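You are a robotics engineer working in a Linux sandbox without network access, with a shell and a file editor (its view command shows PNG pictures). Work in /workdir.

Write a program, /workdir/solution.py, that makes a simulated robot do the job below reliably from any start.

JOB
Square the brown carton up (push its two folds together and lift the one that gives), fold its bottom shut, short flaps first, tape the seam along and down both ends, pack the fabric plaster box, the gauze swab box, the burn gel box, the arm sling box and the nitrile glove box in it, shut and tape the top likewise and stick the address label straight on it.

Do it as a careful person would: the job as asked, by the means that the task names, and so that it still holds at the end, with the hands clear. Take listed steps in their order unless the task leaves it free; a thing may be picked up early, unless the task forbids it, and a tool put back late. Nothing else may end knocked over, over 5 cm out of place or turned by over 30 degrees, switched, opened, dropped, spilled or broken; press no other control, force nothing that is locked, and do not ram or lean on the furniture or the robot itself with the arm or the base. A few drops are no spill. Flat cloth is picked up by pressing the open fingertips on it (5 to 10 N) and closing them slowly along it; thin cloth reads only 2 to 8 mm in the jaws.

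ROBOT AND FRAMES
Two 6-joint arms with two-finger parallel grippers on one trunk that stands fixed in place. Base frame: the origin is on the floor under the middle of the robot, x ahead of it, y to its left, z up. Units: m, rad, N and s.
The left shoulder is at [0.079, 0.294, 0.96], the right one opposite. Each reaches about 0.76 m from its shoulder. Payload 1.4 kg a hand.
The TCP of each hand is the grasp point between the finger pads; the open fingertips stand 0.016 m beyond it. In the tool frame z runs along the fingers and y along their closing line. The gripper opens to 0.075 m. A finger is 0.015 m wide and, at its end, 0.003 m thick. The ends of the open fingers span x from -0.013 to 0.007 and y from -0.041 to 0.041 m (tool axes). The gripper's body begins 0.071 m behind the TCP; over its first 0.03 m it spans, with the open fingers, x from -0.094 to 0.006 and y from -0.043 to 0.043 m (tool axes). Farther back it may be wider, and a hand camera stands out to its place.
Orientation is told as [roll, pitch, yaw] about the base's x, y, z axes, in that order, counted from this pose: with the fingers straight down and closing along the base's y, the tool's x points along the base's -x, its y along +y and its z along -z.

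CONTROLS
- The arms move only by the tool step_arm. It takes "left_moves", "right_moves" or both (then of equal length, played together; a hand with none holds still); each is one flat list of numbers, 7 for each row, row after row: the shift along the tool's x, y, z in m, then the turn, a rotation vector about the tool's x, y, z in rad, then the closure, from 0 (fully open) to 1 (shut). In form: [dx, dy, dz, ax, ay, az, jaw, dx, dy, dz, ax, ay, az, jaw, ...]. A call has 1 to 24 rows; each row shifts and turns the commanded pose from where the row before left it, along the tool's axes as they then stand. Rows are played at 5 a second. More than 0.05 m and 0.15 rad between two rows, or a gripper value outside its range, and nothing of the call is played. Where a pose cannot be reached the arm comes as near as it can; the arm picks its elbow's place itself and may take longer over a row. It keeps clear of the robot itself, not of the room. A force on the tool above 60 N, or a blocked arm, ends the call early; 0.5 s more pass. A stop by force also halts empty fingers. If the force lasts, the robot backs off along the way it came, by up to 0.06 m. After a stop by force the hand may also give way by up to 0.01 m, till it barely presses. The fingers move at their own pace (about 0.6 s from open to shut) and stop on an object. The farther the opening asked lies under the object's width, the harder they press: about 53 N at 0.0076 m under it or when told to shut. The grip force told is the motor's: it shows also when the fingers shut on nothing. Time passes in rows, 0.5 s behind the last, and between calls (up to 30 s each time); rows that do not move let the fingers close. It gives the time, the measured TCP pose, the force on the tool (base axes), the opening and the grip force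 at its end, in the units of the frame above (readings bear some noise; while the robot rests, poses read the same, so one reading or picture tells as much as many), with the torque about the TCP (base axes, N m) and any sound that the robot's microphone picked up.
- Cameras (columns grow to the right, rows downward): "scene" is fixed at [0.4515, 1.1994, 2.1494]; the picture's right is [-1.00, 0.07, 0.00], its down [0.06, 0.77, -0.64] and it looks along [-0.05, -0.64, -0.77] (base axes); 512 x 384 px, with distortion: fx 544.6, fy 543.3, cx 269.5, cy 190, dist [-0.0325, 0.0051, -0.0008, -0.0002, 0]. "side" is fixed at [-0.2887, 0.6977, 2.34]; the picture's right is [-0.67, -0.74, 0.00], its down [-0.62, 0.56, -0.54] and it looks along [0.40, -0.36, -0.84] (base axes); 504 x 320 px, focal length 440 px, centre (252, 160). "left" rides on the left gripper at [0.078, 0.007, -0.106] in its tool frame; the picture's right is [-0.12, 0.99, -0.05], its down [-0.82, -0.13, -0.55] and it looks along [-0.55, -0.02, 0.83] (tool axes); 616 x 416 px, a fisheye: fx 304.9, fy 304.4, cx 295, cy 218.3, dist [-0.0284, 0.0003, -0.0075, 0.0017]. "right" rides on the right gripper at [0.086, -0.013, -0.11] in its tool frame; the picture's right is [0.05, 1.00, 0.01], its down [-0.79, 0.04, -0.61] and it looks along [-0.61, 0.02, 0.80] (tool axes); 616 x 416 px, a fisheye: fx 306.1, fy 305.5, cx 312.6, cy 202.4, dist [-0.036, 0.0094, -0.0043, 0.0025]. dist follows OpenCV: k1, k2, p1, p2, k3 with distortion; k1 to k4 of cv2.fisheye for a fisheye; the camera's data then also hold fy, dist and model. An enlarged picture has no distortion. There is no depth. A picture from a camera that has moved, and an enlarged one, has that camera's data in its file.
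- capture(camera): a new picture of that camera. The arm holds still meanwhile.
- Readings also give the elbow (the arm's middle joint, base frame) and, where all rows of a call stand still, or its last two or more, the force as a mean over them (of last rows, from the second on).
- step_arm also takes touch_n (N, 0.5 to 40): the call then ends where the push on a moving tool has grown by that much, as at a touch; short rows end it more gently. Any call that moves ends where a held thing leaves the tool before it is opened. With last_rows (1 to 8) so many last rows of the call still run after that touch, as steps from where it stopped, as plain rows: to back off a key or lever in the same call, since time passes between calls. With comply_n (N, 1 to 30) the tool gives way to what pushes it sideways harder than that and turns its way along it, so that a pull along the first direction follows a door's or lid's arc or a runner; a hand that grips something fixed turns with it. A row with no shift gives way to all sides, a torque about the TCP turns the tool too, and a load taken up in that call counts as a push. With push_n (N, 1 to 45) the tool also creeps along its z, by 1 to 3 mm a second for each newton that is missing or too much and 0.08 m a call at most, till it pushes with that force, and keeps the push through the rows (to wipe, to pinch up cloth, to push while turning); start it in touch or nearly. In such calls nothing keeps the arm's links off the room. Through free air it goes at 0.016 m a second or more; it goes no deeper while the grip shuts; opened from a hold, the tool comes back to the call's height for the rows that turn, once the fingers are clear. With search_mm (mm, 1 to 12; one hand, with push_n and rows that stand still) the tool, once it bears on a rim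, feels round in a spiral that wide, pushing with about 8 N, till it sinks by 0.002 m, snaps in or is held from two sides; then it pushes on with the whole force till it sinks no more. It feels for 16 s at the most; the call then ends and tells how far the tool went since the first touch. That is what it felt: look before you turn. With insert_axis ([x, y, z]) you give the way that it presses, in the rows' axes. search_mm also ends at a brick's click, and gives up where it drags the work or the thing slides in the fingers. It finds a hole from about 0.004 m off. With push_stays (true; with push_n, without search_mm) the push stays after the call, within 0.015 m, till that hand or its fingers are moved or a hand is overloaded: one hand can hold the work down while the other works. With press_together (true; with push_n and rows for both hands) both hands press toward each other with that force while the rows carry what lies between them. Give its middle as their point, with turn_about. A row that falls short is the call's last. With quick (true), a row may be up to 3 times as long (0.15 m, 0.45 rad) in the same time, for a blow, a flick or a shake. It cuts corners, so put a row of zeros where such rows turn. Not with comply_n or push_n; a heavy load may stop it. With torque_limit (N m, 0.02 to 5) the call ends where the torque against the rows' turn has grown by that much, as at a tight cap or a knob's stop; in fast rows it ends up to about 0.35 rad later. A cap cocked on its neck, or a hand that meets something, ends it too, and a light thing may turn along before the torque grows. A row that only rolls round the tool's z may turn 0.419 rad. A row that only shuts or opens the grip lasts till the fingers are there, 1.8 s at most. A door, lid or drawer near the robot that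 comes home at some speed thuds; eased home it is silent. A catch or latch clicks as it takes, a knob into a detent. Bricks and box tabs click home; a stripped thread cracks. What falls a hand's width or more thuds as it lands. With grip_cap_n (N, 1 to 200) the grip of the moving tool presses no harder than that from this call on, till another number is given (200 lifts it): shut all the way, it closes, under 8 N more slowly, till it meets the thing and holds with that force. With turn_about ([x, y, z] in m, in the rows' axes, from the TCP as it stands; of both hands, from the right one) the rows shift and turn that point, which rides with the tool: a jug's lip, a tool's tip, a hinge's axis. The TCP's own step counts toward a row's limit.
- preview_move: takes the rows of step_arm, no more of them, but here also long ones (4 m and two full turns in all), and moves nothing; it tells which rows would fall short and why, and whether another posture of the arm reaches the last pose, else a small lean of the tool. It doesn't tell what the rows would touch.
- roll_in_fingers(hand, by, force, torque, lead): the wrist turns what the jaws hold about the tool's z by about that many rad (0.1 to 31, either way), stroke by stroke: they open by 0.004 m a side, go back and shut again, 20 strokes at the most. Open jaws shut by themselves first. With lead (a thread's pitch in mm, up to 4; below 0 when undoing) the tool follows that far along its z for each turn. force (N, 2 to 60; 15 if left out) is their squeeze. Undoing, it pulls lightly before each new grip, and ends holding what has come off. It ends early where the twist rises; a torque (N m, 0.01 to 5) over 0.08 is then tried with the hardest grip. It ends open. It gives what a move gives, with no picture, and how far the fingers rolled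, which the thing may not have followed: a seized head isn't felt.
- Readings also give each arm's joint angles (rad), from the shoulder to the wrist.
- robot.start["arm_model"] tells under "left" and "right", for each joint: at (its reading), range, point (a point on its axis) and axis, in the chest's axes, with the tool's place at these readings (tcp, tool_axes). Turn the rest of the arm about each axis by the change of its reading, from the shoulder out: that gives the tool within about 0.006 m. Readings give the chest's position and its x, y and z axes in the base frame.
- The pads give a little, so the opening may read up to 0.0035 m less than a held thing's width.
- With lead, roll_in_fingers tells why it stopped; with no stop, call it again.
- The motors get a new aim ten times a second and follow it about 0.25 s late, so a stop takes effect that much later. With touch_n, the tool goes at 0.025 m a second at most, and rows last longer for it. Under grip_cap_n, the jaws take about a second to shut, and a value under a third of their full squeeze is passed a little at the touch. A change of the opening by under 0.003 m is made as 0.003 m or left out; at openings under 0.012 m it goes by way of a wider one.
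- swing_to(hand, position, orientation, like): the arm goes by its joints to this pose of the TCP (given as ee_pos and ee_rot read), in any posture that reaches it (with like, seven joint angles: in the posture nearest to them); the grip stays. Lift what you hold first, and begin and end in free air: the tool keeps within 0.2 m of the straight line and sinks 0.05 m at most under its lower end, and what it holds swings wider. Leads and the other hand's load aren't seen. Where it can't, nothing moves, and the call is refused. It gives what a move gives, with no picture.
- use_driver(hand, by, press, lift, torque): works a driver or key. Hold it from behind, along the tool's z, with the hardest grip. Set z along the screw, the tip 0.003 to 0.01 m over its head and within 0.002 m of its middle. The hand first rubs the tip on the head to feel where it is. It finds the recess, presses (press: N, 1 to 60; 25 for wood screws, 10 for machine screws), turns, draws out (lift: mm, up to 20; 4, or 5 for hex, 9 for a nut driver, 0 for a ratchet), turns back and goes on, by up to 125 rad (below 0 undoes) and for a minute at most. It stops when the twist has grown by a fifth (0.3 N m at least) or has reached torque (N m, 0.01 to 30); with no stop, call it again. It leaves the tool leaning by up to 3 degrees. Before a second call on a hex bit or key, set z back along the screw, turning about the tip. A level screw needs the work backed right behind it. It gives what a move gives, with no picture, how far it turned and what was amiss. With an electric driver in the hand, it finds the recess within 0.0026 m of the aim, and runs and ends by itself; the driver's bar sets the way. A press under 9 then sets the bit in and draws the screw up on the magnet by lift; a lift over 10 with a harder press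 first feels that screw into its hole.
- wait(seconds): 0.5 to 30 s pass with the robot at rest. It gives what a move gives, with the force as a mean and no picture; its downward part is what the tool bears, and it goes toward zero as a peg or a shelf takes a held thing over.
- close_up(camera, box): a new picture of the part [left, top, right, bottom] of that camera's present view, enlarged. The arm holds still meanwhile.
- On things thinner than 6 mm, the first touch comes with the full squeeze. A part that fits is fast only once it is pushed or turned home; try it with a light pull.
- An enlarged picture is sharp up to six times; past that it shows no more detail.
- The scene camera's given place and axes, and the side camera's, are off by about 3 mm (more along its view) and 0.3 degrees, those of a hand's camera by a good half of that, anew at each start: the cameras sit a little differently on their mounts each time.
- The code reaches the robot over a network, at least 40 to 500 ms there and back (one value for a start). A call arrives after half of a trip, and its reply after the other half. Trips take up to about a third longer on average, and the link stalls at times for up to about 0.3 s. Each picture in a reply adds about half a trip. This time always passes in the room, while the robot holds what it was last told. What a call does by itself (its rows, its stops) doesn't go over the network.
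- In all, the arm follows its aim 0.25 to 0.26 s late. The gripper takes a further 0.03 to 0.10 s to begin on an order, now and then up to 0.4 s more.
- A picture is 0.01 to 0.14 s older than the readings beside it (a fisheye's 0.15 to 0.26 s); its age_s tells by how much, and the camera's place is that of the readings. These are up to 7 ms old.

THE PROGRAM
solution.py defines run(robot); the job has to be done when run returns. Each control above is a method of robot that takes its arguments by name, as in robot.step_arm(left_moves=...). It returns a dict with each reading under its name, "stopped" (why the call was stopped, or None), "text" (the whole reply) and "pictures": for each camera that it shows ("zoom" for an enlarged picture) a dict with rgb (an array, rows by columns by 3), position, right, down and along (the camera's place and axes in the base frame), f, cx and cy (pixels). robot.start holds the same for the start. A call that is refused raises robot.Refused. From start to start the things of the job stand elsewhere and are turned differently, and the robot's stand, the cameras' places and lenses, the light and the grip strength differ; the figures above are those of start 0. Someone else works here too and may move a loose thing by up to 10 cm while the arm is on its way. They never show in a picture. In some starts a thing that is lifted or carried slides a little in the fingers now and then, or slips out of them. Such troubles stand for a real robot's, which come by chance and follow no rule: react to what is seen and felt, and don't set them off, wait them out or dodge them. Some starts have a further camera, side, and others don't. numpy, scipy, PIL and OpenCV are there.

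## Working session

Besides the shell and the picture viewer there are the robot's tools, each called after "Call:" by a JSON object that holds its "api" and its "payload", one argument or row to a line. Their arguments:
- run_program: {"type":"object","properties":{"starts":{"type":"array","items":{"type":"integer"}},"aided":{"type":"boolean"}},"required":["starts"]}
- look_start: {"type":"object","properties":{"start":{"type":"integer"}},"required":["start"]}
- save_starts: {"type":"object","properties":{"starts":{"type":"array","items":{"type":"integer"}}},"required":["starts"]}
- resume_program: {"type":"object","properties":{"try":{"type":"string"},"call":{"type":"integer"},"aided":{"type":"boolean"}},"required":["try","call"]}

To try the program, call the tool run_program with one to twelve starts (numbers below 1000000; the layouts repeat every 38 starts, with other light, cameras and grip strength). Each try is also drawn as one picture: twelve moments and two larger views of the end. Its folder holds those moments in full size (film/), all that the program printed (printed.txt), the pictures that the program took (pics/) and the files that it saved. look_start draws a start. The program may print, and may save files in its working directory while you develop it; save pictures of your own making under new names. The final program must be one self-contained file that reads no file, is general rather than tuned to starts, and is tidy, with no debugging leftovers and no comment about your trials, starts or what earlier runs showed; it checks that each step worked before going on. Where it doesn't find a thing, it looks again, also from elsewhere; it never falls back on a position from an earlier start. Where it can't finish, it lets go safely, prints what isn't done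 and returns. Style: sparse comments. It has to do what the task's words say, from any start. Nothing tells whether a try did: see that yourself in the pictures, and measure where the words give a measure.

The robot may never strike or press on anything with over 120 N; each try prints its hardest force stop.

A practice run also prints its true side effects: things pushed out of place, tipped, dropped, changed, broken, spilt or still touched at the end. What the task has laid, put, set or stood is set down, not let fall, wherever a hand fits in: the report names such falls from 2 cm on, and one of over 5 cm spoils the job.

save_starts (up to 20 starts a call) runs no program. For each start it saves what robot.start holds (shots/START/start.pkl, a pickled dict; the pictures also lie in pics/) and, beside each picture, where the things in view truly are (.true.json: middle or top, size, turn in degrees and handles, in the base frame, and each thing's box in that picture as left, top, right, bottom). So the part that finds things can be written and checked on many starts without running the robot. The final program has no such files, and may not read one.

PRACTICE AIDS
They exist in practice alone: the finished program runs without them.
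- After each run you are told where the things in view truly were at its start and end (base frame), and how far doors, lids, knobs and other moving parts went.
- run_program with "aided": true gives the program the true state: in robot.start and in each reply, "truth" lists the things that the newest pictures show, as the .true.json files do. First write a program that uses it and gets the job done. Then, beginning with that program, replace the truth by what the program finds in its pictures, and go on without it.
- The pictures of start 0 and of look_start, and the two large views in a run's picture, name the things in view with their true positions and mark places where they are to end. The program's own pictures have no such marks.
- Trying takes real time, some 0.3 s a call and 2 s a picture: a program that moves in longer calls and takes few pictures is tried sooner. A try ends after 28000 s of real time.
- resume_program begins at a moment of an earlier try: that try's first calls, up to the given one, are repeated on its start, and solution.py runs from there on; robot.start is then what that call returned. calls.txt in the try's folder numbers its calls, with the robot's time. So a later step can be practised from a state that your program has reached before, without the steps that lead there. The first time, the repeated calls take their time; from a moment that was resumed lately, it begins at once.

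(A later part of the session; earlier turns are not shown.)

Call:
{"api": "run_program", "payload": {
  "starts": [122,123,129,130,131,133,134,135,136],
  "aided": true
}}

```text
start 122: the program ran to its end; ended at 138 s after 96 calls; force stops 0; side effects: none; picture: runs/129_start122/film.png
truly, at the start (base frame, m): brown carton middle [0.467, 0.027, 0.748], turned -87.0 degrees; fabric plaster box middle [0.604, -0.509, 0.759], turned 144.0 degrees; brown carton inside top [0.423, 0.025, 0.825], turned -87.0 degrees; gauze swab box middle [0.694, -0.484, 0.765], turned -92.0 degrees; burn gel box middle [0.388, 0.255, 0.761], turned 44.0 degrees; arm sling box middle [0.472, 0.37, 0.761], turned 14.0 degrees; nitrile glove box middle [0.511, 0.288, 0.762], turned -165.0 degrees; address label middle [0.616, 0.324, 0.822], turned -79.0 degrees; brown carton right bottom flap middle [0.391, -0.162, 0.751], turned to -0.0 degrees (shut 90.0, open 0.0); brown carton back bottom flap middle [0.385, -0.127, 0.758], turned to 0.0 degrees (shut 90.0, open 0.0)
truly, at the end (base frame, m): brown carton middle [0.467, 0.027, 0.748], turned -87.0 degrees; fabric plaster box middle [0.604, -0.509, 0.759], turned 144.0 degrees; brown carton inside top [0.423, 0.025, 0.825], turned -87.0 degrees; gauze swab box middle [0.607, -0.406, 0.765], turned -91.0 degrees; burn gel box middle [0.388, 0.255, 0.761], turned 44.0 degrees; arm sling box middle [0.472, 0.37, 0.761], turned 14.0 degrees; nitrile glove box middle [0.511, 0.288, 0.762], turned -165.0 degrees; address label middle [0.616, 0.324, 0.822], turned -79.0 degrees; red tape gun middle [0.604, -0.306, 0.776], turned 36.0 degrees; brown carton right top flap middle [0.561, -0.154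, 0.751], turned to -0.0 degrees (shut 90.0, open 0.0); brown carton right wall middle [0.476, -0.158, 0.751], turned to 2.0 degrees (shut 90.0, open 0.0); brown carton back top flap middle [0.563, -0.119, 0.758], turned to 0.0 degrees (shut 90.0, open 0.0); brown carton back wall middle [0.474, -0.123, 0.758], turned to 178.0 degrees (shut 90.0, open 0.0); brown carton back bottom flap middle [0.385, -0.127, 0.758], turned to 0.0 degrees (shut 90.0, open 0.0); carton leaflet middle [0.782, 0.005, 0.879], turned -81.0 degrees; brown carton front top flap middle [0.556, 0.031, 0.748], turned to 0.0 degrees (shut 90.0, open 0.0)
truly, parts that move: brown carton right bottom flap turns from 90 (shut) to 0 (open) degrees: -0 at the start, -0 to -0 on the way, -0 at the end; brown carton back bottom flap turns from 90 (shut) to 0 (open) degrees: 0 at the start, 0 to 0 on the way, 0 at the end; brown carton back wall turns from 90 (shut) to 0 (open) degrees: 178 at the start, 178 to 178 on the way, 178 at the end; brown carton left bottom flap turns from 90 (shut) to 0 (open) degrees: 0 at the start, 0 to 0 on the way, 0 at the end; brown carton left wall turns from 90 (shut) to 0 (open) degrees: 2 at the start, 2 to 2 on the way, 2 at the end; brown carton front bottom flap turns from 90 (shut) to 0 (open) degrees: 0 at the start, 0 to 0 on the way, 0 at the end; brown carton left top flap turns from 90 (shut) to 0 (open) degrees: 0 at the start, 0 to 0 on the way, 0 at the end; brown carton front top flap turns from 90 (shut) to 0 (open) degrees: 0 at the start, 0 to 0 on the way, 0 at the end
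FAILED survey 96 there is no room to turn the tape gun round place_gun:101<__init__:25

start 123: the program ran to its end; ended at 1312 s after 817 calls; force stops 0; side effects: gauze swab box was let fall 3 cm into its place; picture: runs/129_start123/film.png
truly, at the start (base frame, m): brown carton middle [0.347, 0.031, 0.752], turned -85.0 degrees; fabric plaster box middle [0.479, 0.33, 0.762], turned 124.0 degrees; brown carton inside top [0.303, 0.027, 0.828], turned -85.0 degrees; gauze swab box middle [0.313, 0.26, 0.768], turned 78.0 degrees; burn gel box middle [0.404, -0.518, 0.764], turned 91.0 degrees; arm sling box middle [0.313, 0.385, 0.764], turned 152.0 degrees; nitrile glove box middle [0.246, -0.513, 0.765], turned 6.0 degrees; address label middle [0.593, 0.217, 0.824], turned -95.0 degrees; red tape gun middle [0.384, -0.306, 0.778], turned -31.0 degrees; brown carton right wall middle [0.364, -0.153, 0.754], turned to 2.0 degrees (shut 90.0, open 0.0); brown carton back bottom flap middle [0.273, -0.126, 0.76], turned to 0.1 degrees (shut 90.0, open 0.0); brown carton back wall middle [0.361, -0.118, 0.76], turned to 178.0 degrees (shut 90.0, open 0.0); brown carton back top flap middle [0.449, -0.11, 0.76], turned to 0.0 degrees (shut 90.0, open 0.0)
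truly, at the end (base frame, m): brown carton middle [0.474, -0.055, 0.807], turned -55.0 degrees; fabric plaster box middle [0.417, -0.095, 0.808], turned -74.0 degrees; gauze swab box middle [0.411, -0.154, 0.783], turned 124.0 degrees; nitrile glove box middle [0.468, -0.119, 0.779], turned 135.0 degrees; address label middle [0.593, 0.217, 0.824], turned -95.0 degrees; brown carton back top flap middle [0.369, -0.127, 0.885], turned to 43.9 degrees (shut 90.0, open 0.0); brown carton back wall middle [0.35, -0.144, 0.806], turned to 91.2 degrees (shut 90.0, open 0.0)
truly, parts that move: brown carton right wall turns from 90 (shut) to 0 (open) degrees: 2 at the start, 2 to 90.6 on the way, 88.8 at the end; brown carton back bottom flap turns from 90 (shut) to 0 (open) degrees: 0.1 at the start, -37.6 to 90.5 on the way, 89.9 at the end; brown carton back wall turns from 90 (shut) to 0 (open) degrees: 178 at the start, 46.2 to 178 on the way, 91.2 at the end; brown carton back top flap turns from 90 (shut) to 0 (open) degrees: 0 at the start, -6.5 to 81.9 on the way, 43.9 at the end; brown carton front bottom flap turns from 90 (shut) to 0 (open) degrees: 0 at the start, 0 to 90.1 on the way, 89.9 at the end; brown carton left wall turns from 90 (shut) to 0 (open) degrees: 2 at the start, 2 to 133.8 on the way, 88.8 at the end; brown carton left top flap turns from 90 (shut) to 0 (open) degrees: 0 at the start, 0 to 117.4 on the way, 86.4 at the end; brown carton left bottom flap turns from 90 (shut) to 0 (open) degrees: 0 at the start, 0 to 139.5 on the way, 89.7 at the end
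trouble: a move was stopped: stopped in row 7 (right hand): the held thing left the tool; the commanded pose is now the measured one
  750 play:222<travel:149<lay_strip:169<tape_seam:197<persist:29
trouble: there is no room to move the tape gun
  771 relay:121<put_aside:145<fetch:156<lay_strip:168<tape_seam:197<persist:
trouble: there is no room to move the tape gun
  785 relay:121<put_aside:145<fetch:156<lay_strip:168<tape_seam:197<persist:
trouble: there is no room to move the tape gun
  798 relay:121<put_aside:145<fetch:156<lay_strip:168<tape_seam:197<persist:
trouble: there is no room to move the tape gun
  812 relay:121<put_aside:145<fetch:156<lay_strip:168<tape_seam:197<persist:
FAILED tape the top 817 there is no room to move the tape gun relay:121<put_aside:145<fetch:156<lay_strip:168<tape_seam:197<persist:29

start 129: the program ran to its end; ended at 2050 s after 1200 calls; force stops 0; side effects: none; picture: runs/129_start129/film.png
truly, at the start (base frame, m): brown carton middle [0.487, 0.217, 0.735], turned -79.0 degrees; fabric plaster box middle [0.535, -0.282, 0.746], turned -38.0 degrees; brown carton inside top [0.443, 0.208, 0.812], turned -79.0 degrees; gauze swab box middle [0.394, 0.459, 0.751], turned 94.0 degrees; burn gel box middle [0.396, 0.539, 0.747], turned 23.0 degrees; arm sling box middle [0.32, 0.409, 0.747], turned 100.0 degrees; nitrile glove box middle [0.632, -0.329, 0.748], turned -104.0 degrees; address label middle [0.566, 0.481, 0.808], turned -79.0 degrees; brown carton back bottom flap middle [0.427, 0.053, 0.744], turned to 0.0 degrees (shut 90.0, open 0.0); brown carton left bottom flap middle [0.397, 0.236, 0.742], turned to 0.0 degrees (shut 90.0, open 0.0); brown carton front bottom flap middle [0.4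, 0.2, 0.735], turned to 0.0 degrees (shut 90.0, open 0.0); brown carton left wall middle [0.48, 0.251, 0.742], turned to 2.0 degrees (shut 90.0, open 0.0); brown carton back wall middle [0.514, 0.069, 0.744], turned to 178.0 degrees (shut 90.0, open 0.0); brown carton left top flap middle [0.564, 0.267, 0.742], turned to 0.0 degrees (shut 90.0, open 0.0); brown carton front top flap middle [0.574, 0.233, 0.735], turned to 0.0 degrees (shut 90.0, open 0.0); label feeder middle [0.6, 0.487, 0.771], turned -79.0 degrees
truly, at the end (base frame, m): brown carton middle [0.549, 0.05, 0.786], turned -30.0 degrees; address label middle [0.493, 0.472, 0.734], turned 125.0 degrees; red tape gun middle [0.453, -0.304, 0.762], turned -55.0 degrees
truly, parts that move: brown carton back bottom flap turns from 90 (shut) to 0 (open) degrees: 0 at the start, -9 to 90.3 on the way, 90 at the end; brown carton left bottom flap turns from 90 (shut) to 0 (open) degrees: 0 at the start, 0 to 141.7 on the way, 89.7 at the end; brown carton front bottom flap turns from 90 (shut) to 0 (open) degrees: 0 at the start, -4.1 to 90.3 on the way, 90 at the end; brown carton left wall turns from 90 (shut) to 0 (open) degrees: 2 at the start, 2 to 135 on the way, 90.1 at the end; brown carton back wall turns from 90 (shut) to 0 (open) degrees: 178 at the start, 45 to 178 on the way, 89.9 at the end; brown carton left top flap turns from 90 (shut) to 0 (open) degrees: 0 at the start, -1.6 to 93.3 on the way, 89.9 at the end; brown carton front top flap turns from 90 (shut) to 0 (open) degrees: 0 at the start, -0.1 to 90.3 on the way, 90.3 at the end; brown carton back top flap turns from 90 (shut) to 0 (open) degrees: 0 at the start, -4.8 to 90.3 on the way, 90.2 at the end
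trouble: a short flap does not stay folded
  326 fold_short_flaps:59<persist:29
trouble: the left arm finds no free way
  810 travel:155<hover:176<fold_short_flaps:45<persist:29
trouble: the tape gun has slipped out of the fingers
  929 take:51<fetch:154<lay_strip:168<tape_seam:197<persist:29
trouble: the label did not come off the feeder
  1082 take_label:50<persist:29
trouble: the label did not come off the feeder
  1108 take_label:50<persist:29
trouble: the label did not come off the feeder
  1136 take_label:50<persist:29
trouble: the label did not come off the feeder
  1164 take_label:50<persist:29
trouble: the label did not come off the feeder
  1192 take_label:50<persist:29
FAILED stick the label on 1199 the label did not come off the feeder take_label:50<persist:29

start 130: the program ran to its end; ended at 1835 s after 1085 calls; force stops 0; side effects: none; picture: runs/129_start130/film.png
truly, at the start (base frame, m): fabric plaster box middle [0.422, 0.451, 0.762], turned 105.0 degrees; brown carton inside top [0.409, 0.235, 0.828], turned -91.0 degrees; gauze swab box middle [0.509, -0.316, 0.768], turned 16.0 degrees; burn gel box middle [0.378, 0.527, 0.764], turned 10.0 degrees; arm sling box middle [0.653, -0.346, 0.764], turned -113.0 degrees; nitrile glove box middle [0.313, 0.445, 0.765], turned 93.0 degrees; address label middle [0.574, 0.424, 0.824], turned -109.0 degrees; brown carton back bottom flap middle [0.362, 0.086, 0.76], turned to 0.0 degrees (shut 90.0, open 0.0); brown carton back wall middle [0.451, 0.084, 0.76], turned to 178.0 degrees (shut 90.0, open 0.0); brown carton left bottom flap middle [0.369, 0.271, 0.757], turned to 0.0 degrees (shut 90.0, open 0.0); brown carton front bottom flap middle [0.365, 0.236,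 0.751], turned to 0.0 degrees (shut 90.0, open 0.0); brown carton left wall middle [0.454, 0.269, 0.757], turned to 2.0 degrees (shut 90.0, open 0.0); red tape gun middle [0.492, -0.16, 0.778], turned -1.0 degrees; brown carton back top flap middle [0.54, 0.083, 0.76], turned to 0.0 degrees (shut 90.0, open 0.0); brown carton left top flap middle [0.539, 0.268, 0.757], turned to 0.0 degrees (shut 90.0, open 0.0); brown carton front top flap middle [0.543, 0.233, 0.751], turned to 0.0 degrees (shut 90.0, open 0.0)
truly, at the end (base frame, m): brown carton middle [0.515, 0.032, 0.801], turned -42.0 degrees; address label middle [0.423, -0.209, 0.78], turned 133.0 degrees; red tape gun middle [0.346, -0.254, 0.778], turned -58.0 degrees
truly, parts that move: brown carton back bottom flap turns from 90 (shut) to 0 (open) degrees: 0 at the start, -13.9 to 90.3 on the way, 90 at the end; brown carton back wall turns from 90 (shut) to 0 (open) degrees: 178 at the start, 45 to 178 on the way, 91.9 at the end; brown carton left bottom flap turns from 90 (shut) to 0 (open) degrees: 0 at the start, 0 to 148.3 on the way, 89.7 at the end; brown carton front bottom flap turns from 90 (shut) to 0 (open) degrees: 0 at the start, 0 to 90.3 on the way, 90.2 at the end; brown carton left wall turns from 90 (shut) to 0 (open) degrees: 2 at the start, 2 to 135 on the way, 88.1 at the end; brown carton back top flap turns from 90 (shut) to 0 (open) degrees: 0 at the start, -6.9 to 90.3 on the way, 90 at the end; brown carton left top flap turns from 90 (shut) to 0 (open) degrees: 0 at the start, -1.5 to 134.6 on the way, 89.9 at the end; brown carton front top flap turns from 90 (shut) to 0 (open) degrees: 0 at the start, -1.9 to 90.3 on the way, 90.2 at the end
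trouble: the burn gel box is no longer where it was
  589 confirm:181<take:44<fetch:154<bring:162<pack_one:55<persist:29
trouble: the label did not come off the feeder
  876 take_label:50<persist:29
trouble: the label is not seen to lie straight on the carton
  951 press_label:93<persist:29
trouble: the label is not seen to lie straight on the carton
  983 press_label:93<persist:29
trouble: the label is not seen to lie straight on the carton
  1015 press_label:93<persist:29
trouble: the label is not seen to lie straight on the carton
  1047 press_label:93<persist:29
trouble: the label is not seen to lie straight on the carton
  1079 press_label:93<persist:29
FAILED stick the label on 1085 the label is not seen to lie straight on the carton press_label:93<persist:29

start 131: the program ran to its end; ended at 1761 s after 1055 calls; force stops 0; side effects: none; picture: runs/129_start131/film.png
truly, at the start (base frame, m): brown carton middle [0.366, 0.037, 0.737], turned -86.0 degrees; fabric plaster box middle [0.272, 0.214, 0.748], turned 75.0 degrees; brown carton inside top [0.321, 0.034, 0.813], turned -86.0 degrees; gauze swab box middle [0.396, 0.201, 0.754], turned -91.0 degrees; burn gel box middle [0.427, 0.323, 0.75], turned -50.0 degrees; arm sling box middle [0.289, -0.506, 0.75], turned -83.0 degrees; nitrile glove box middle [0.509, -0.522, 0.751], turned -20.0 degrees; address label middle [0.522, 0.248, 0.81], turned -90.0 degrees; brown carton left wall middle [0.363, 0.072, 0.743], turned to 2.0 degrees (shut 90.0, open 0.0); brown carton left bottom flap middle [0.278, 0.066, 0.743], turned to 0.0 degrees (shut 90.0, open 0.0); brown carton left top flap middle [0.448, 0.078, 0.743], turned to 0.0 degrees (shut 90.0, open 0.0); brown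 carton front bottom flap middle [0.277, 0.031, 0.737], turned to 0.0 degrees (shut 90.0, open 0.0); brown carton front top flap middle [0.454, 0.043, 0.737], turned to 0.0 degrees (shut 90.0, open 0.0); label feeder middle [0.557, 0.248, 0.772], turned -90.0 degrees; red tape gun middle [0.417, -0.356, 0.764], turned 9.0 degrees; brown carton back wall middle [0.376, -0.113, 0.746], turned to 178.0 degrees (shut 90.0, open 0.0)
truly, at the end (base frame, m): brown carton middle [0.481, -0.096, 0.787], turned -54.0 degrees; fabric plaster box middle [0.4, -0.109, 0.786], turned 108.0 degrees; brown carton inside top [0.419, -0.141, 0.743], turned -54.0 degrees; gauze swab box middle [0.425, -0.193, 0.761], turned 135.0 degrees; burn gel box middle [0.49, -0.165, 0.757], turned 133.0 degrees; arm sling box middle [0.375, -0.115, 0.757], turned 125.0 degrees; nitrile glove box middle [0.427, -0.075, 0.758], turned 132.0 degrees; address label middle [0.393, -0.163, 0.84], turned -144.0 degrees; red tape gun middle [0.42, -0.355, 0.764], turned -3.0 degrees; brown carton back wall middle [0.36, -0.19, 0.787], turned to 92.1 degrees (shut 90.0, open 0.0); brown carton back top flap middle [0.391, -0.168, 0.838], turned to 90.2 degrees (shut 90.0, open 0.0)
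truly, parts that move: brown carton left wall turns from 90 (shut) to 0 (open) degrees: 2 at the start, 2 to 135 on the way, 87.9 at the end; brown carton left bottom flap turns from 90 (shut) to 0 (open) degrees: 0 at the start, 0 to 145.8 on the way, 89.7 at the end; brown carton left top flap turns from 90 (shut) to 0 (open) degrees: 0 at the start, 0 to 115.9 on the way, 89.9 at the end; brown carton front bottom flap turns from 90 (shut) to 0 (open) degrees: 0 at the start, -0.3 to 90.3 on the way, 90 at the end; brown carton front top flap turns from 90 (shut) to 0 (open) degrees: 0 at the start, -4 to 90.3 on the way, 90.2 at the end; brown carton back wall turns from 90 (shut) to 0 (open) degrees: 178 at the start, 45 to 178 on the way, 92.1 at the end; brown carton right bottom flap turns from 90 (shut) to 0 (open) degrees: -0 at the start, -0.1 to 137.3 on the way, 89.7 at the end; brown carton right wall turns from 90 (shut) to 0 (open) degrees: 2 at the start, 2 to 135 on the way, 87.9 at the end
trouble: the tape does not take
  354 lay_strip:176<tape_seam:197<persist:29
DONE 1055 calls 2588 s 373 MB

start 133: the program ran to its end; ended at 1791 s after 1088 calls; force stops 0; side effects: gauze swab box was let fall 4 cm into its place; arm sling box was let fall 4 cm into its place; picture: runs/129_start133/film.png
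truly, at the start (base frame, m): brown carton middle [0.376, -0.001, 0.743], turned -98.0 degrees; fabric plaster box middle [0.458, 0.245, 0.754], turned -146.0 degrees; brown carton inside top [0.332, 0.005, 0.819], turned -98.0 degrees; gauze swab box middle [0.356, 0.166, 0.76], turned -32.0 degrees; burn gel box middle [0.407, -0.564, 0.756], turned 115.0 degrees; arm sling box middle [0.353, 0.29, 0.756], turned -57.0 degrees; nitrile glove box middle [0.184, -0.506, 0.757], turned 165.0 degrees; address label middle [0.574, 0.154, 0.816], turned -75.0 degrees; red tape gun middle [0.339, -0.373, 0.77], turned 1.0 degrees; brown carton right wall middle [0.35, -0.185, 0.745], turned to 2.0 degrees (shut 90.0, open 0.0); brown carton right top flap middle [0.434, -0.196, 0.745], turned to -0.0 degrees (shut 90.0, open 0.0); brown carton right bottom flap middle [0.266, -0.173, 0.745], turned to -0.0 degrees (shut 90.0, open 0.0); brown carton back wall middle [0.355, -0.15, 0.752], turned to 178.0 degrees (shut 90.0, open 0.0); brown carton back top flap middle [0.443, -0.162, 0.752], turned to 0.0 degrees (shut 90.0, open 0.0)
truly, at the end (base frame, m): brown carton middle [0.457, -0.139, 0.793], turned -63.0 degrees; address label middle [0.421, -0.158, 0.846], turned -154.0 degrees; red tape gun middle [0.344, -0.385, 0.77], turned -11.0 degrees; brown carton back wall middle [0.322, -0.212, 0.793], turned to 91.9 degrees (shut 90.0, open 0.0); brown carton back top flap middle [0.356, -0.195, 0.844], turned to 90.1 degrees (shut 90.0, open 0.0); brown carton right top flap middle [0.421, -0.242, 0.84], turned to 89.9 degrees (shut 90.0, open 0.0); brown carton right wall middle [0.439, -0.275, 0.793], turned to 88.1 degrees (shut 90.0, open 0.0)
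truly, parts that move: brown carton right wall turns from 90 (shut) to 0 (open) degrees: 2 at the start, 2 to 92.4 on the way, 88.1 at the end; brown carton right top flap turns from 90 (shut) to 0 (open) degrees: -0 at the start, -4.8 to 134.7 on the way, 89.9 at the end; brown carton right bottom flap turns from 90 (shut) to 0 (open) degrees: -0 at the start, -0 to 142.7 on the way, 89.7 at the end; brown carton back wall turns from 90 (shut) to 0 (open) degrees: 178 at the start, 45 to 178 on the way, 91.9 at the end; brown carton back top flap turns from 90 (shut) to 0 (open) degrees: 0 at the start, -12.7 to 90.3 on the way, 90.1 at the end; brown carton back bottom flap turns from 90 (shut) to 0 (open) degrees: 0 at the start, -20.8 to 90.3 on the way, 90 at the end; brown carton front bottom flap turns from 90 (shut) to 0 (open) degrees: 0 at the start, -2.2 to 90.3 on the way, 90 at the end; brown carton left bottom flap turns from 90 (shut) to 0 (open) degrees: 0 at the start, 0 to 144 on the way, 89.7 at the end
trouble: the tape gun was not gripped
  306 take:49<fetch:154<lay_strip:168<tape_seam:197<persist:29
trouble: a pose was out of reach
  716 play:225<withdraw:187<lay:78<bring:163<pack_one:55<persist:29
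trouble: the tape gun is no longer where it was
  1027 confirm:181<take:44<relay:120<put_aside:145<fetch:156<bring:162<return
DONE 1088 calls 2655 s 369 MB

start 134: the program ran to its end; ended at 1864 s after 1076 calls; force stops 0; side effects: none; picture: runs/129_start134/film.png
truly, at the start (base frame, m): brown carton middle [0.451, 0.09, 0.741], turned -80.0 degrees; fabric plaster box middle [0.328, 0.355, 0.752], turned 76.0 degrees; brown carton inside top [0.407, 0.082, 0.818], turned -80.0 degrees; gauze swab box middle [0.419, 0.36, 0.758], turned -13.0 degrees; burn gel box middle [0.325, 0.24, 0.754], turned 37.0 degrees; arm sling box middle [0.569, -0.364, 0.754], turned 16.0 degrees; nitrile glove box middle [0.451, -0.45, 0.755], turned -163.0 degrees; address label middle [0.532, 0.353, 0.814], turned -80.0 degrees; label feeder middle [0.566, 0.359, 0.777], turned -80.0 degrees; brown carton left wall middle [0.444, 0.124, 0.748], turned to 2.0 degrees (shut 90.0, open 0.0); brown carton left bottom flap middle [0.361, 0.109, 0.748], turned to 0.0 degrees (shut 90.0, open 0.0); brown carton left top flap middle [0.528, 0.139, 0.748], turned to 0.0 degrees (shut 90.0, open 0.0); brown carton front bottom flap middle [0.363, 0.074, 0.741], turned to 0.0 degrees (shut 90.0, open 0.0); brown carton front top flap middle [0.538, 0.105, 0.741], turned to 0.0 degrees (shut 90.0, open 0.0); red tape gun middle [0.55, -0.26, 0.768], turned 9.0 degrees; brown carton back wall middle [0.477, -0.058, 0.75], turned to 178.0 degrees (shut 90.0, open 0.0)
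truly, at the end (base frame, m): brown carton middle [0.529, -0.021, 0.792], turned -41.0 degrees; fabric plaster box middle [0.543, -0.086, 0.759], turned 147.0 degrees; brown carton inside top [0.479, -0.08, 0.747], turned -41.0 degrees; gauze swab box middle [0.52, -0.098, 0.792], turned 120.0 degrees; burn gel box middle [0.51, -0.139, 0.761], turned 130.0 degrees; arm sling box middle [0.428, -0.071, 0.761], turned 139.0 degrees; nitrile glove box middle [0.469, -0.022, 0.762], turned -40.0 degrees; address label middle [0.459, -0.111, 0.845], turned -131.0 degrees
truly, parts that move: brown carton left wall turns from 90 (shut) to 0 (open) degrees: 2 at the start, 2 to 135 on the way, 87.7 at the end; brown carton left bottom flap turns from 90 (shut) to 0 (open) degrees: 0 at the start, 0 to 133.6 on the way, 89.7 at the end; brown carton left top flap turns from 90 (shut) to 0 (open) degrees: 0 at the start, -0.9 to 142.8 on the way, 89.9 at the end; brown carton front bottom flap turns from 90 (shut) to 0 (open) degrees: 0 at the start, 0 to 90.3 on the way, 90 at the end; brown carton front top flap turns from 90 (shut) to 0 (open) degrees: 0 at the start, -1.6 to 90.3 on the way, 90.2 at the end; brown carton back wall turns from 90 (shut) to 0 (open) degrees: 178 at the start, 45 to 178 on the way, 92.3 at the end; brown carton right bottom flap turns from 90 (shut) to 0 (open) degrees: -0 at the start, -0 to 140.6 on the way, 89.7 at the end; brown carton back bottom flap turns from 90 (shut) to 0 (open) degrees: 0 at the start, -8.8 to 90.3 on the way, 90 at the end
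trouble: the nitrile glove box is no longer where it was
  76 confirm:181<take:44<relay:120<put_aside:145<passes:89<make_room:112<pe
trouble: a move was stopped: stopped in row 2 (right hand): the held thing left the tool; the commanded pose is now the measured one
  150 play:222<withdraw:187<take:52<fetch:154<ready_gun:131<persist:29
DONE 1076 calls 2591 s 346 MB

start 135: the program ran to its end; ended at 517 s after 321 calls; force stops 0; side effects: none; picture: runs/129_start135/film.png
truly, at the start (base frame, m): brown carton middle [0.421, -0.008, 0.737], turned -103.0 degrees; fabric plaster box middle [0.419, 0.31, 0.748], turned -104.0 degrees; brown carton inside top [0.377, 0.002, 0.814], turned -103.0 degrees; gauze swab box middle [0.188, -0.46, 0.753], turned -7.0 degrees; burn gel box middle [0.431, -0.57, 0.75], turned -36.0 degrees; arm sling box middle [0.365, 0.18, 0.75], turned 29.0 degrees; nitrile glove box middle [0.643, 0.294, 0.751], turned 163.0 degrees; address label middle [0.503, 0.191, 0.81], turned -103.0 degrees; red tape gun middle [0.35, -0.349, 0.764], turned -55.0 degrees; brown carton right wall middle [0.379, -0.189, 0.739], turned to 2.0 degrees (shut 90.0, open 0.0); brown carton right top flap middle [0.462, -0.207, 0.739], turned to -0.0 degrees (shut 90.0, open 0.0); brown carton back wall middle [0.387, -0.154, 0.746], turned to 178.0 degrees (shut 90.0, open 0.0); brown carton back top flap middle [0.474, -0.174, 0.746], turned to 0.0 degrees (shut 90.0, open 0.0); label feeder middle [0.538, 0.184, 0.773], turned -103.0 degrees; brown carton back bottom flap middle [0.301, -0.135, 0.746], turned to 0.1 degrees (shut 90.0, open 0.0)
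truly, at the end (base frame, m): brown carton middle [0.417, 0.012, 0.737], turned -104.0 degrees; fabric plaster box middle [0.419, 0.31, 0.748], turned -104.0 degrees; brown carton inside top [0.374, 0.023, 0.814], turned -104.0 degrees; gauze swab box middle [0.188, -0.46, 0.753], turned -7.0 degrees; burn gel box middle [0.431, -0.57, 0.75], turned -36.0 degrees; arm sling box middle [0.365, 0.181, 0.75], turned 29.0 degrees; nitrile glove box middle [0.643, 0.294, 0.751], turned 163.0 degrees; address label middle [0.503, 0.183, 0.81], turned -99.0 degrees; red tape gun middle [0.325, -0.503, 0.764], turned 46.0 degrees
truly, parts that move: brown carton right wall turns from 90 (shut) to 0 (open) degrees: 2 at the start, 2 to 2 on the way, 2 at the end; brown carton right top flap turns from 90 (shut) to 0 (open) degrees: -0 at the start, -0 to -0 on the way, -0 at the end; brown carton back wall turns from 90 (shut) to 0 (open) degrees: 178 at the start, 178 to 178 on the way, 178 at the end; brown carton back top flap turns from 90 (shut) to 0 (open) degrees: 0 at the start, 0 to 0.2 on the way, 0.2 at the end; brown carton back bottom flap turns from 90 (shut) to 0 (open) degrees: 0.1 at the start, 0.1 to 0.2 on the way, 0.2 at the end; brown carton left bottom flap turns from 90 (shut) to 0 (open) degrees: 0 at the start, 0 to 0.1 on the way, 0.1 at the end; brown carton left wall turns from 90 (shut) to 0 (open) degrees: 2 at the start, 2 to 2 on the way, 2 at the end; brown carton front bottom flap turns from 90 (shut) to 0 (open) degrees: 0 at the start, 0 to 0 on the way, 0 at the end
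trouble: a finger slipped off a fold
  168 open:92<push_folds:126<square:149<square_up:121<persist:29
trouble: a finger slipped off a fold
  204 open:92<push_folds:126<square:149<square_up:121<persist:29
trouble: a finger slipped off a fold
  240 open:92<push_folds:126<square:149<square_up:121<persist:29
trouble: a finger slipped off a fold
  277 open:92<push_folds:126<square:149<square_up:121<persist:29
trouble: a finger slipped off a fold
  314 open:92<push_folds:126<square:149<square_up:121<persist:29
FAILED square the carton 321 a finger slipped off a fold open:92<push_folds:126<square:149<square_up:121<persist:29

start 136: the program ran to its end; ended at 561 s after 406 calls; force stops 0; side effects: none; picture: runs/129_start136/film.png
truly, at the start (base frame, m): brown carton middle [0.374, -0.124, 0.74], turned -80.0 degrees; fabric plaster box middle [0.355, 0.177, 0.75], turned 96.0 degrees; brown carton inside top [0.33, -0.132, 0.817], turned -80.0 degrees; gauze swab box middle [0.529, -0.646, 0.756], turned 6.0 degrees; burn gel box middle [0.416, 0.137, 0.752], turned -87.0 degrees; arm sling box middle [0.274, -0.534, 0.752], turned -139.0 degrees; nitrile glove box middle [0.425, 0.265, 0.753], turned -35.0 degrees; address label middle [0.654, 0.164, 0.813], turned -92.0 degrees; red tape gun middle [0.423, -0.438, 0.767], turned -59.0 degrees; brown carton back bottom flap middle [0.313, -0.287, 0.748], turned to 0.0 degrees (shut 90.0, open 0.0); brown carton back wall middle [0.4, -0.271, 0.748], turned to 178.0 degrees (shut 90.0, open 0.0); brown carton back top flap middle [0.488, -0.256, 0.748], turned to 0.0 degrees (shut 90.0, open 0.0); brown carton front bottom flap middle [0.286, -0.139, 0.74], turned to 0.0 degrees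 (shut 90.0, open 0.0)
truly, at the end (base frame, m): brown carton middle [0.368, -0.051, 0.739], turned -92.0 degrees; fabric plaster box middle [0.223, -0.646, 0.75], turned -120.0 degrees; brown carton inside top [0.324, -0.05, 0.816], turned -92.0 degrees; gauze swab box middle [0.605, -0.662, 0.756], turned 5.0 degrees; burn gel box middle [0.525, 0.199, 0.752], turned 75.0 degrees; arm sling box middle [0.274, -0.534, 0.752], turned -139.0 degrees; nitrile glove box middle [0.425, 0.265, 0.753], turned -35.0 degrees; address label middle [0.654, 0.164, 0.813], turned -92.0 degrees; red tape gun middle [0.449, -0.575, 0.767], turned 45.0 degrees; brown carton right bottom flap middle [0.278, -0.234, 0.742], turned to -0.0 degrees (shut 90.0, open 0.0); brown carton back bottom flap middle [0.275, -0.198, 0.749], turned to 0.0 degrees (shut 90.0, open 0.0); brown carton right wall middle [0.363, -0.236, 0.742], turned to 2.0 degrees (shut 90.0, open 0.0); brown carton back wall middle [0.364, -0.201, 0.749], turned to 178.0 degrees (shut 90.0, open 0.0)
truly, parts that move: brown carton back bottom flap turns from 90 (shut) to 0 (open) degrees: 0 at the start, 0 to 0 on the way, 0 at the end; brown carton back wall turns from 90 (shut) to 0 (open) degrees: 178 at the start, 178 to 178 on the way, 178 at the end; brown carton back top flap turns from 90 (shut) to 0 (open) degrees: 0 at the start, 0 to 0 on the way, 0 at the end; brown carton front bottom flap turns from 90 (shut) to 0 (open) degrees: 0 at the start, 0 to 0.2 on the way, 0.2 at the end; brown carton left bottom flap turns from 90 (shut) to 0 (open) degrees: 0 at the start, 0 to 0.1 on the way, 0.1 at the end; brown carton left wall turns from 90 (shut) to 0 (open) degrees: 2 at the start, 2 to 2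 on the way, 2 at the end; brown carton front top flap turns from 90 (shut) to 0 (open) degrees: 0 at the start, 0 to 0 on the way, 0 at the end; brown carton left top flap turns from 90 (shut) to 0 (open) degrees: 0 at the start, 0 to 0.1 on the way, 0.1 at the end
trouble: the gauze swab box is no longer where it was
  77 confirm:181<take:44<relay:120<put_aside:145<passes:89<make_room:112<pe
trouble: a finger slipped off a fold
  137 open:92<push_folds:126<square:149<square_up:121<persist:29
trouble: a finger slipped off a fold
  210 open:92<push_folds:126<square:149<square_up:121<persist:29
trouble: a finger slipped off a fold
  317 open:92<push_folds:126<square:149<square_up:121<persist:29
trouble: a finger slipped off a fold
  356 open:92<push_folds:126<square:149<square_up:121<persist:29
trouble: a finger slipped off a fold
  399 open:92<push_folds:126<square:149<square_up:121<persist:29
FAILED square the carton 406 a finger slipped off a fold open:92<push_folds:126<square:149<square_up:121<persist:29
```

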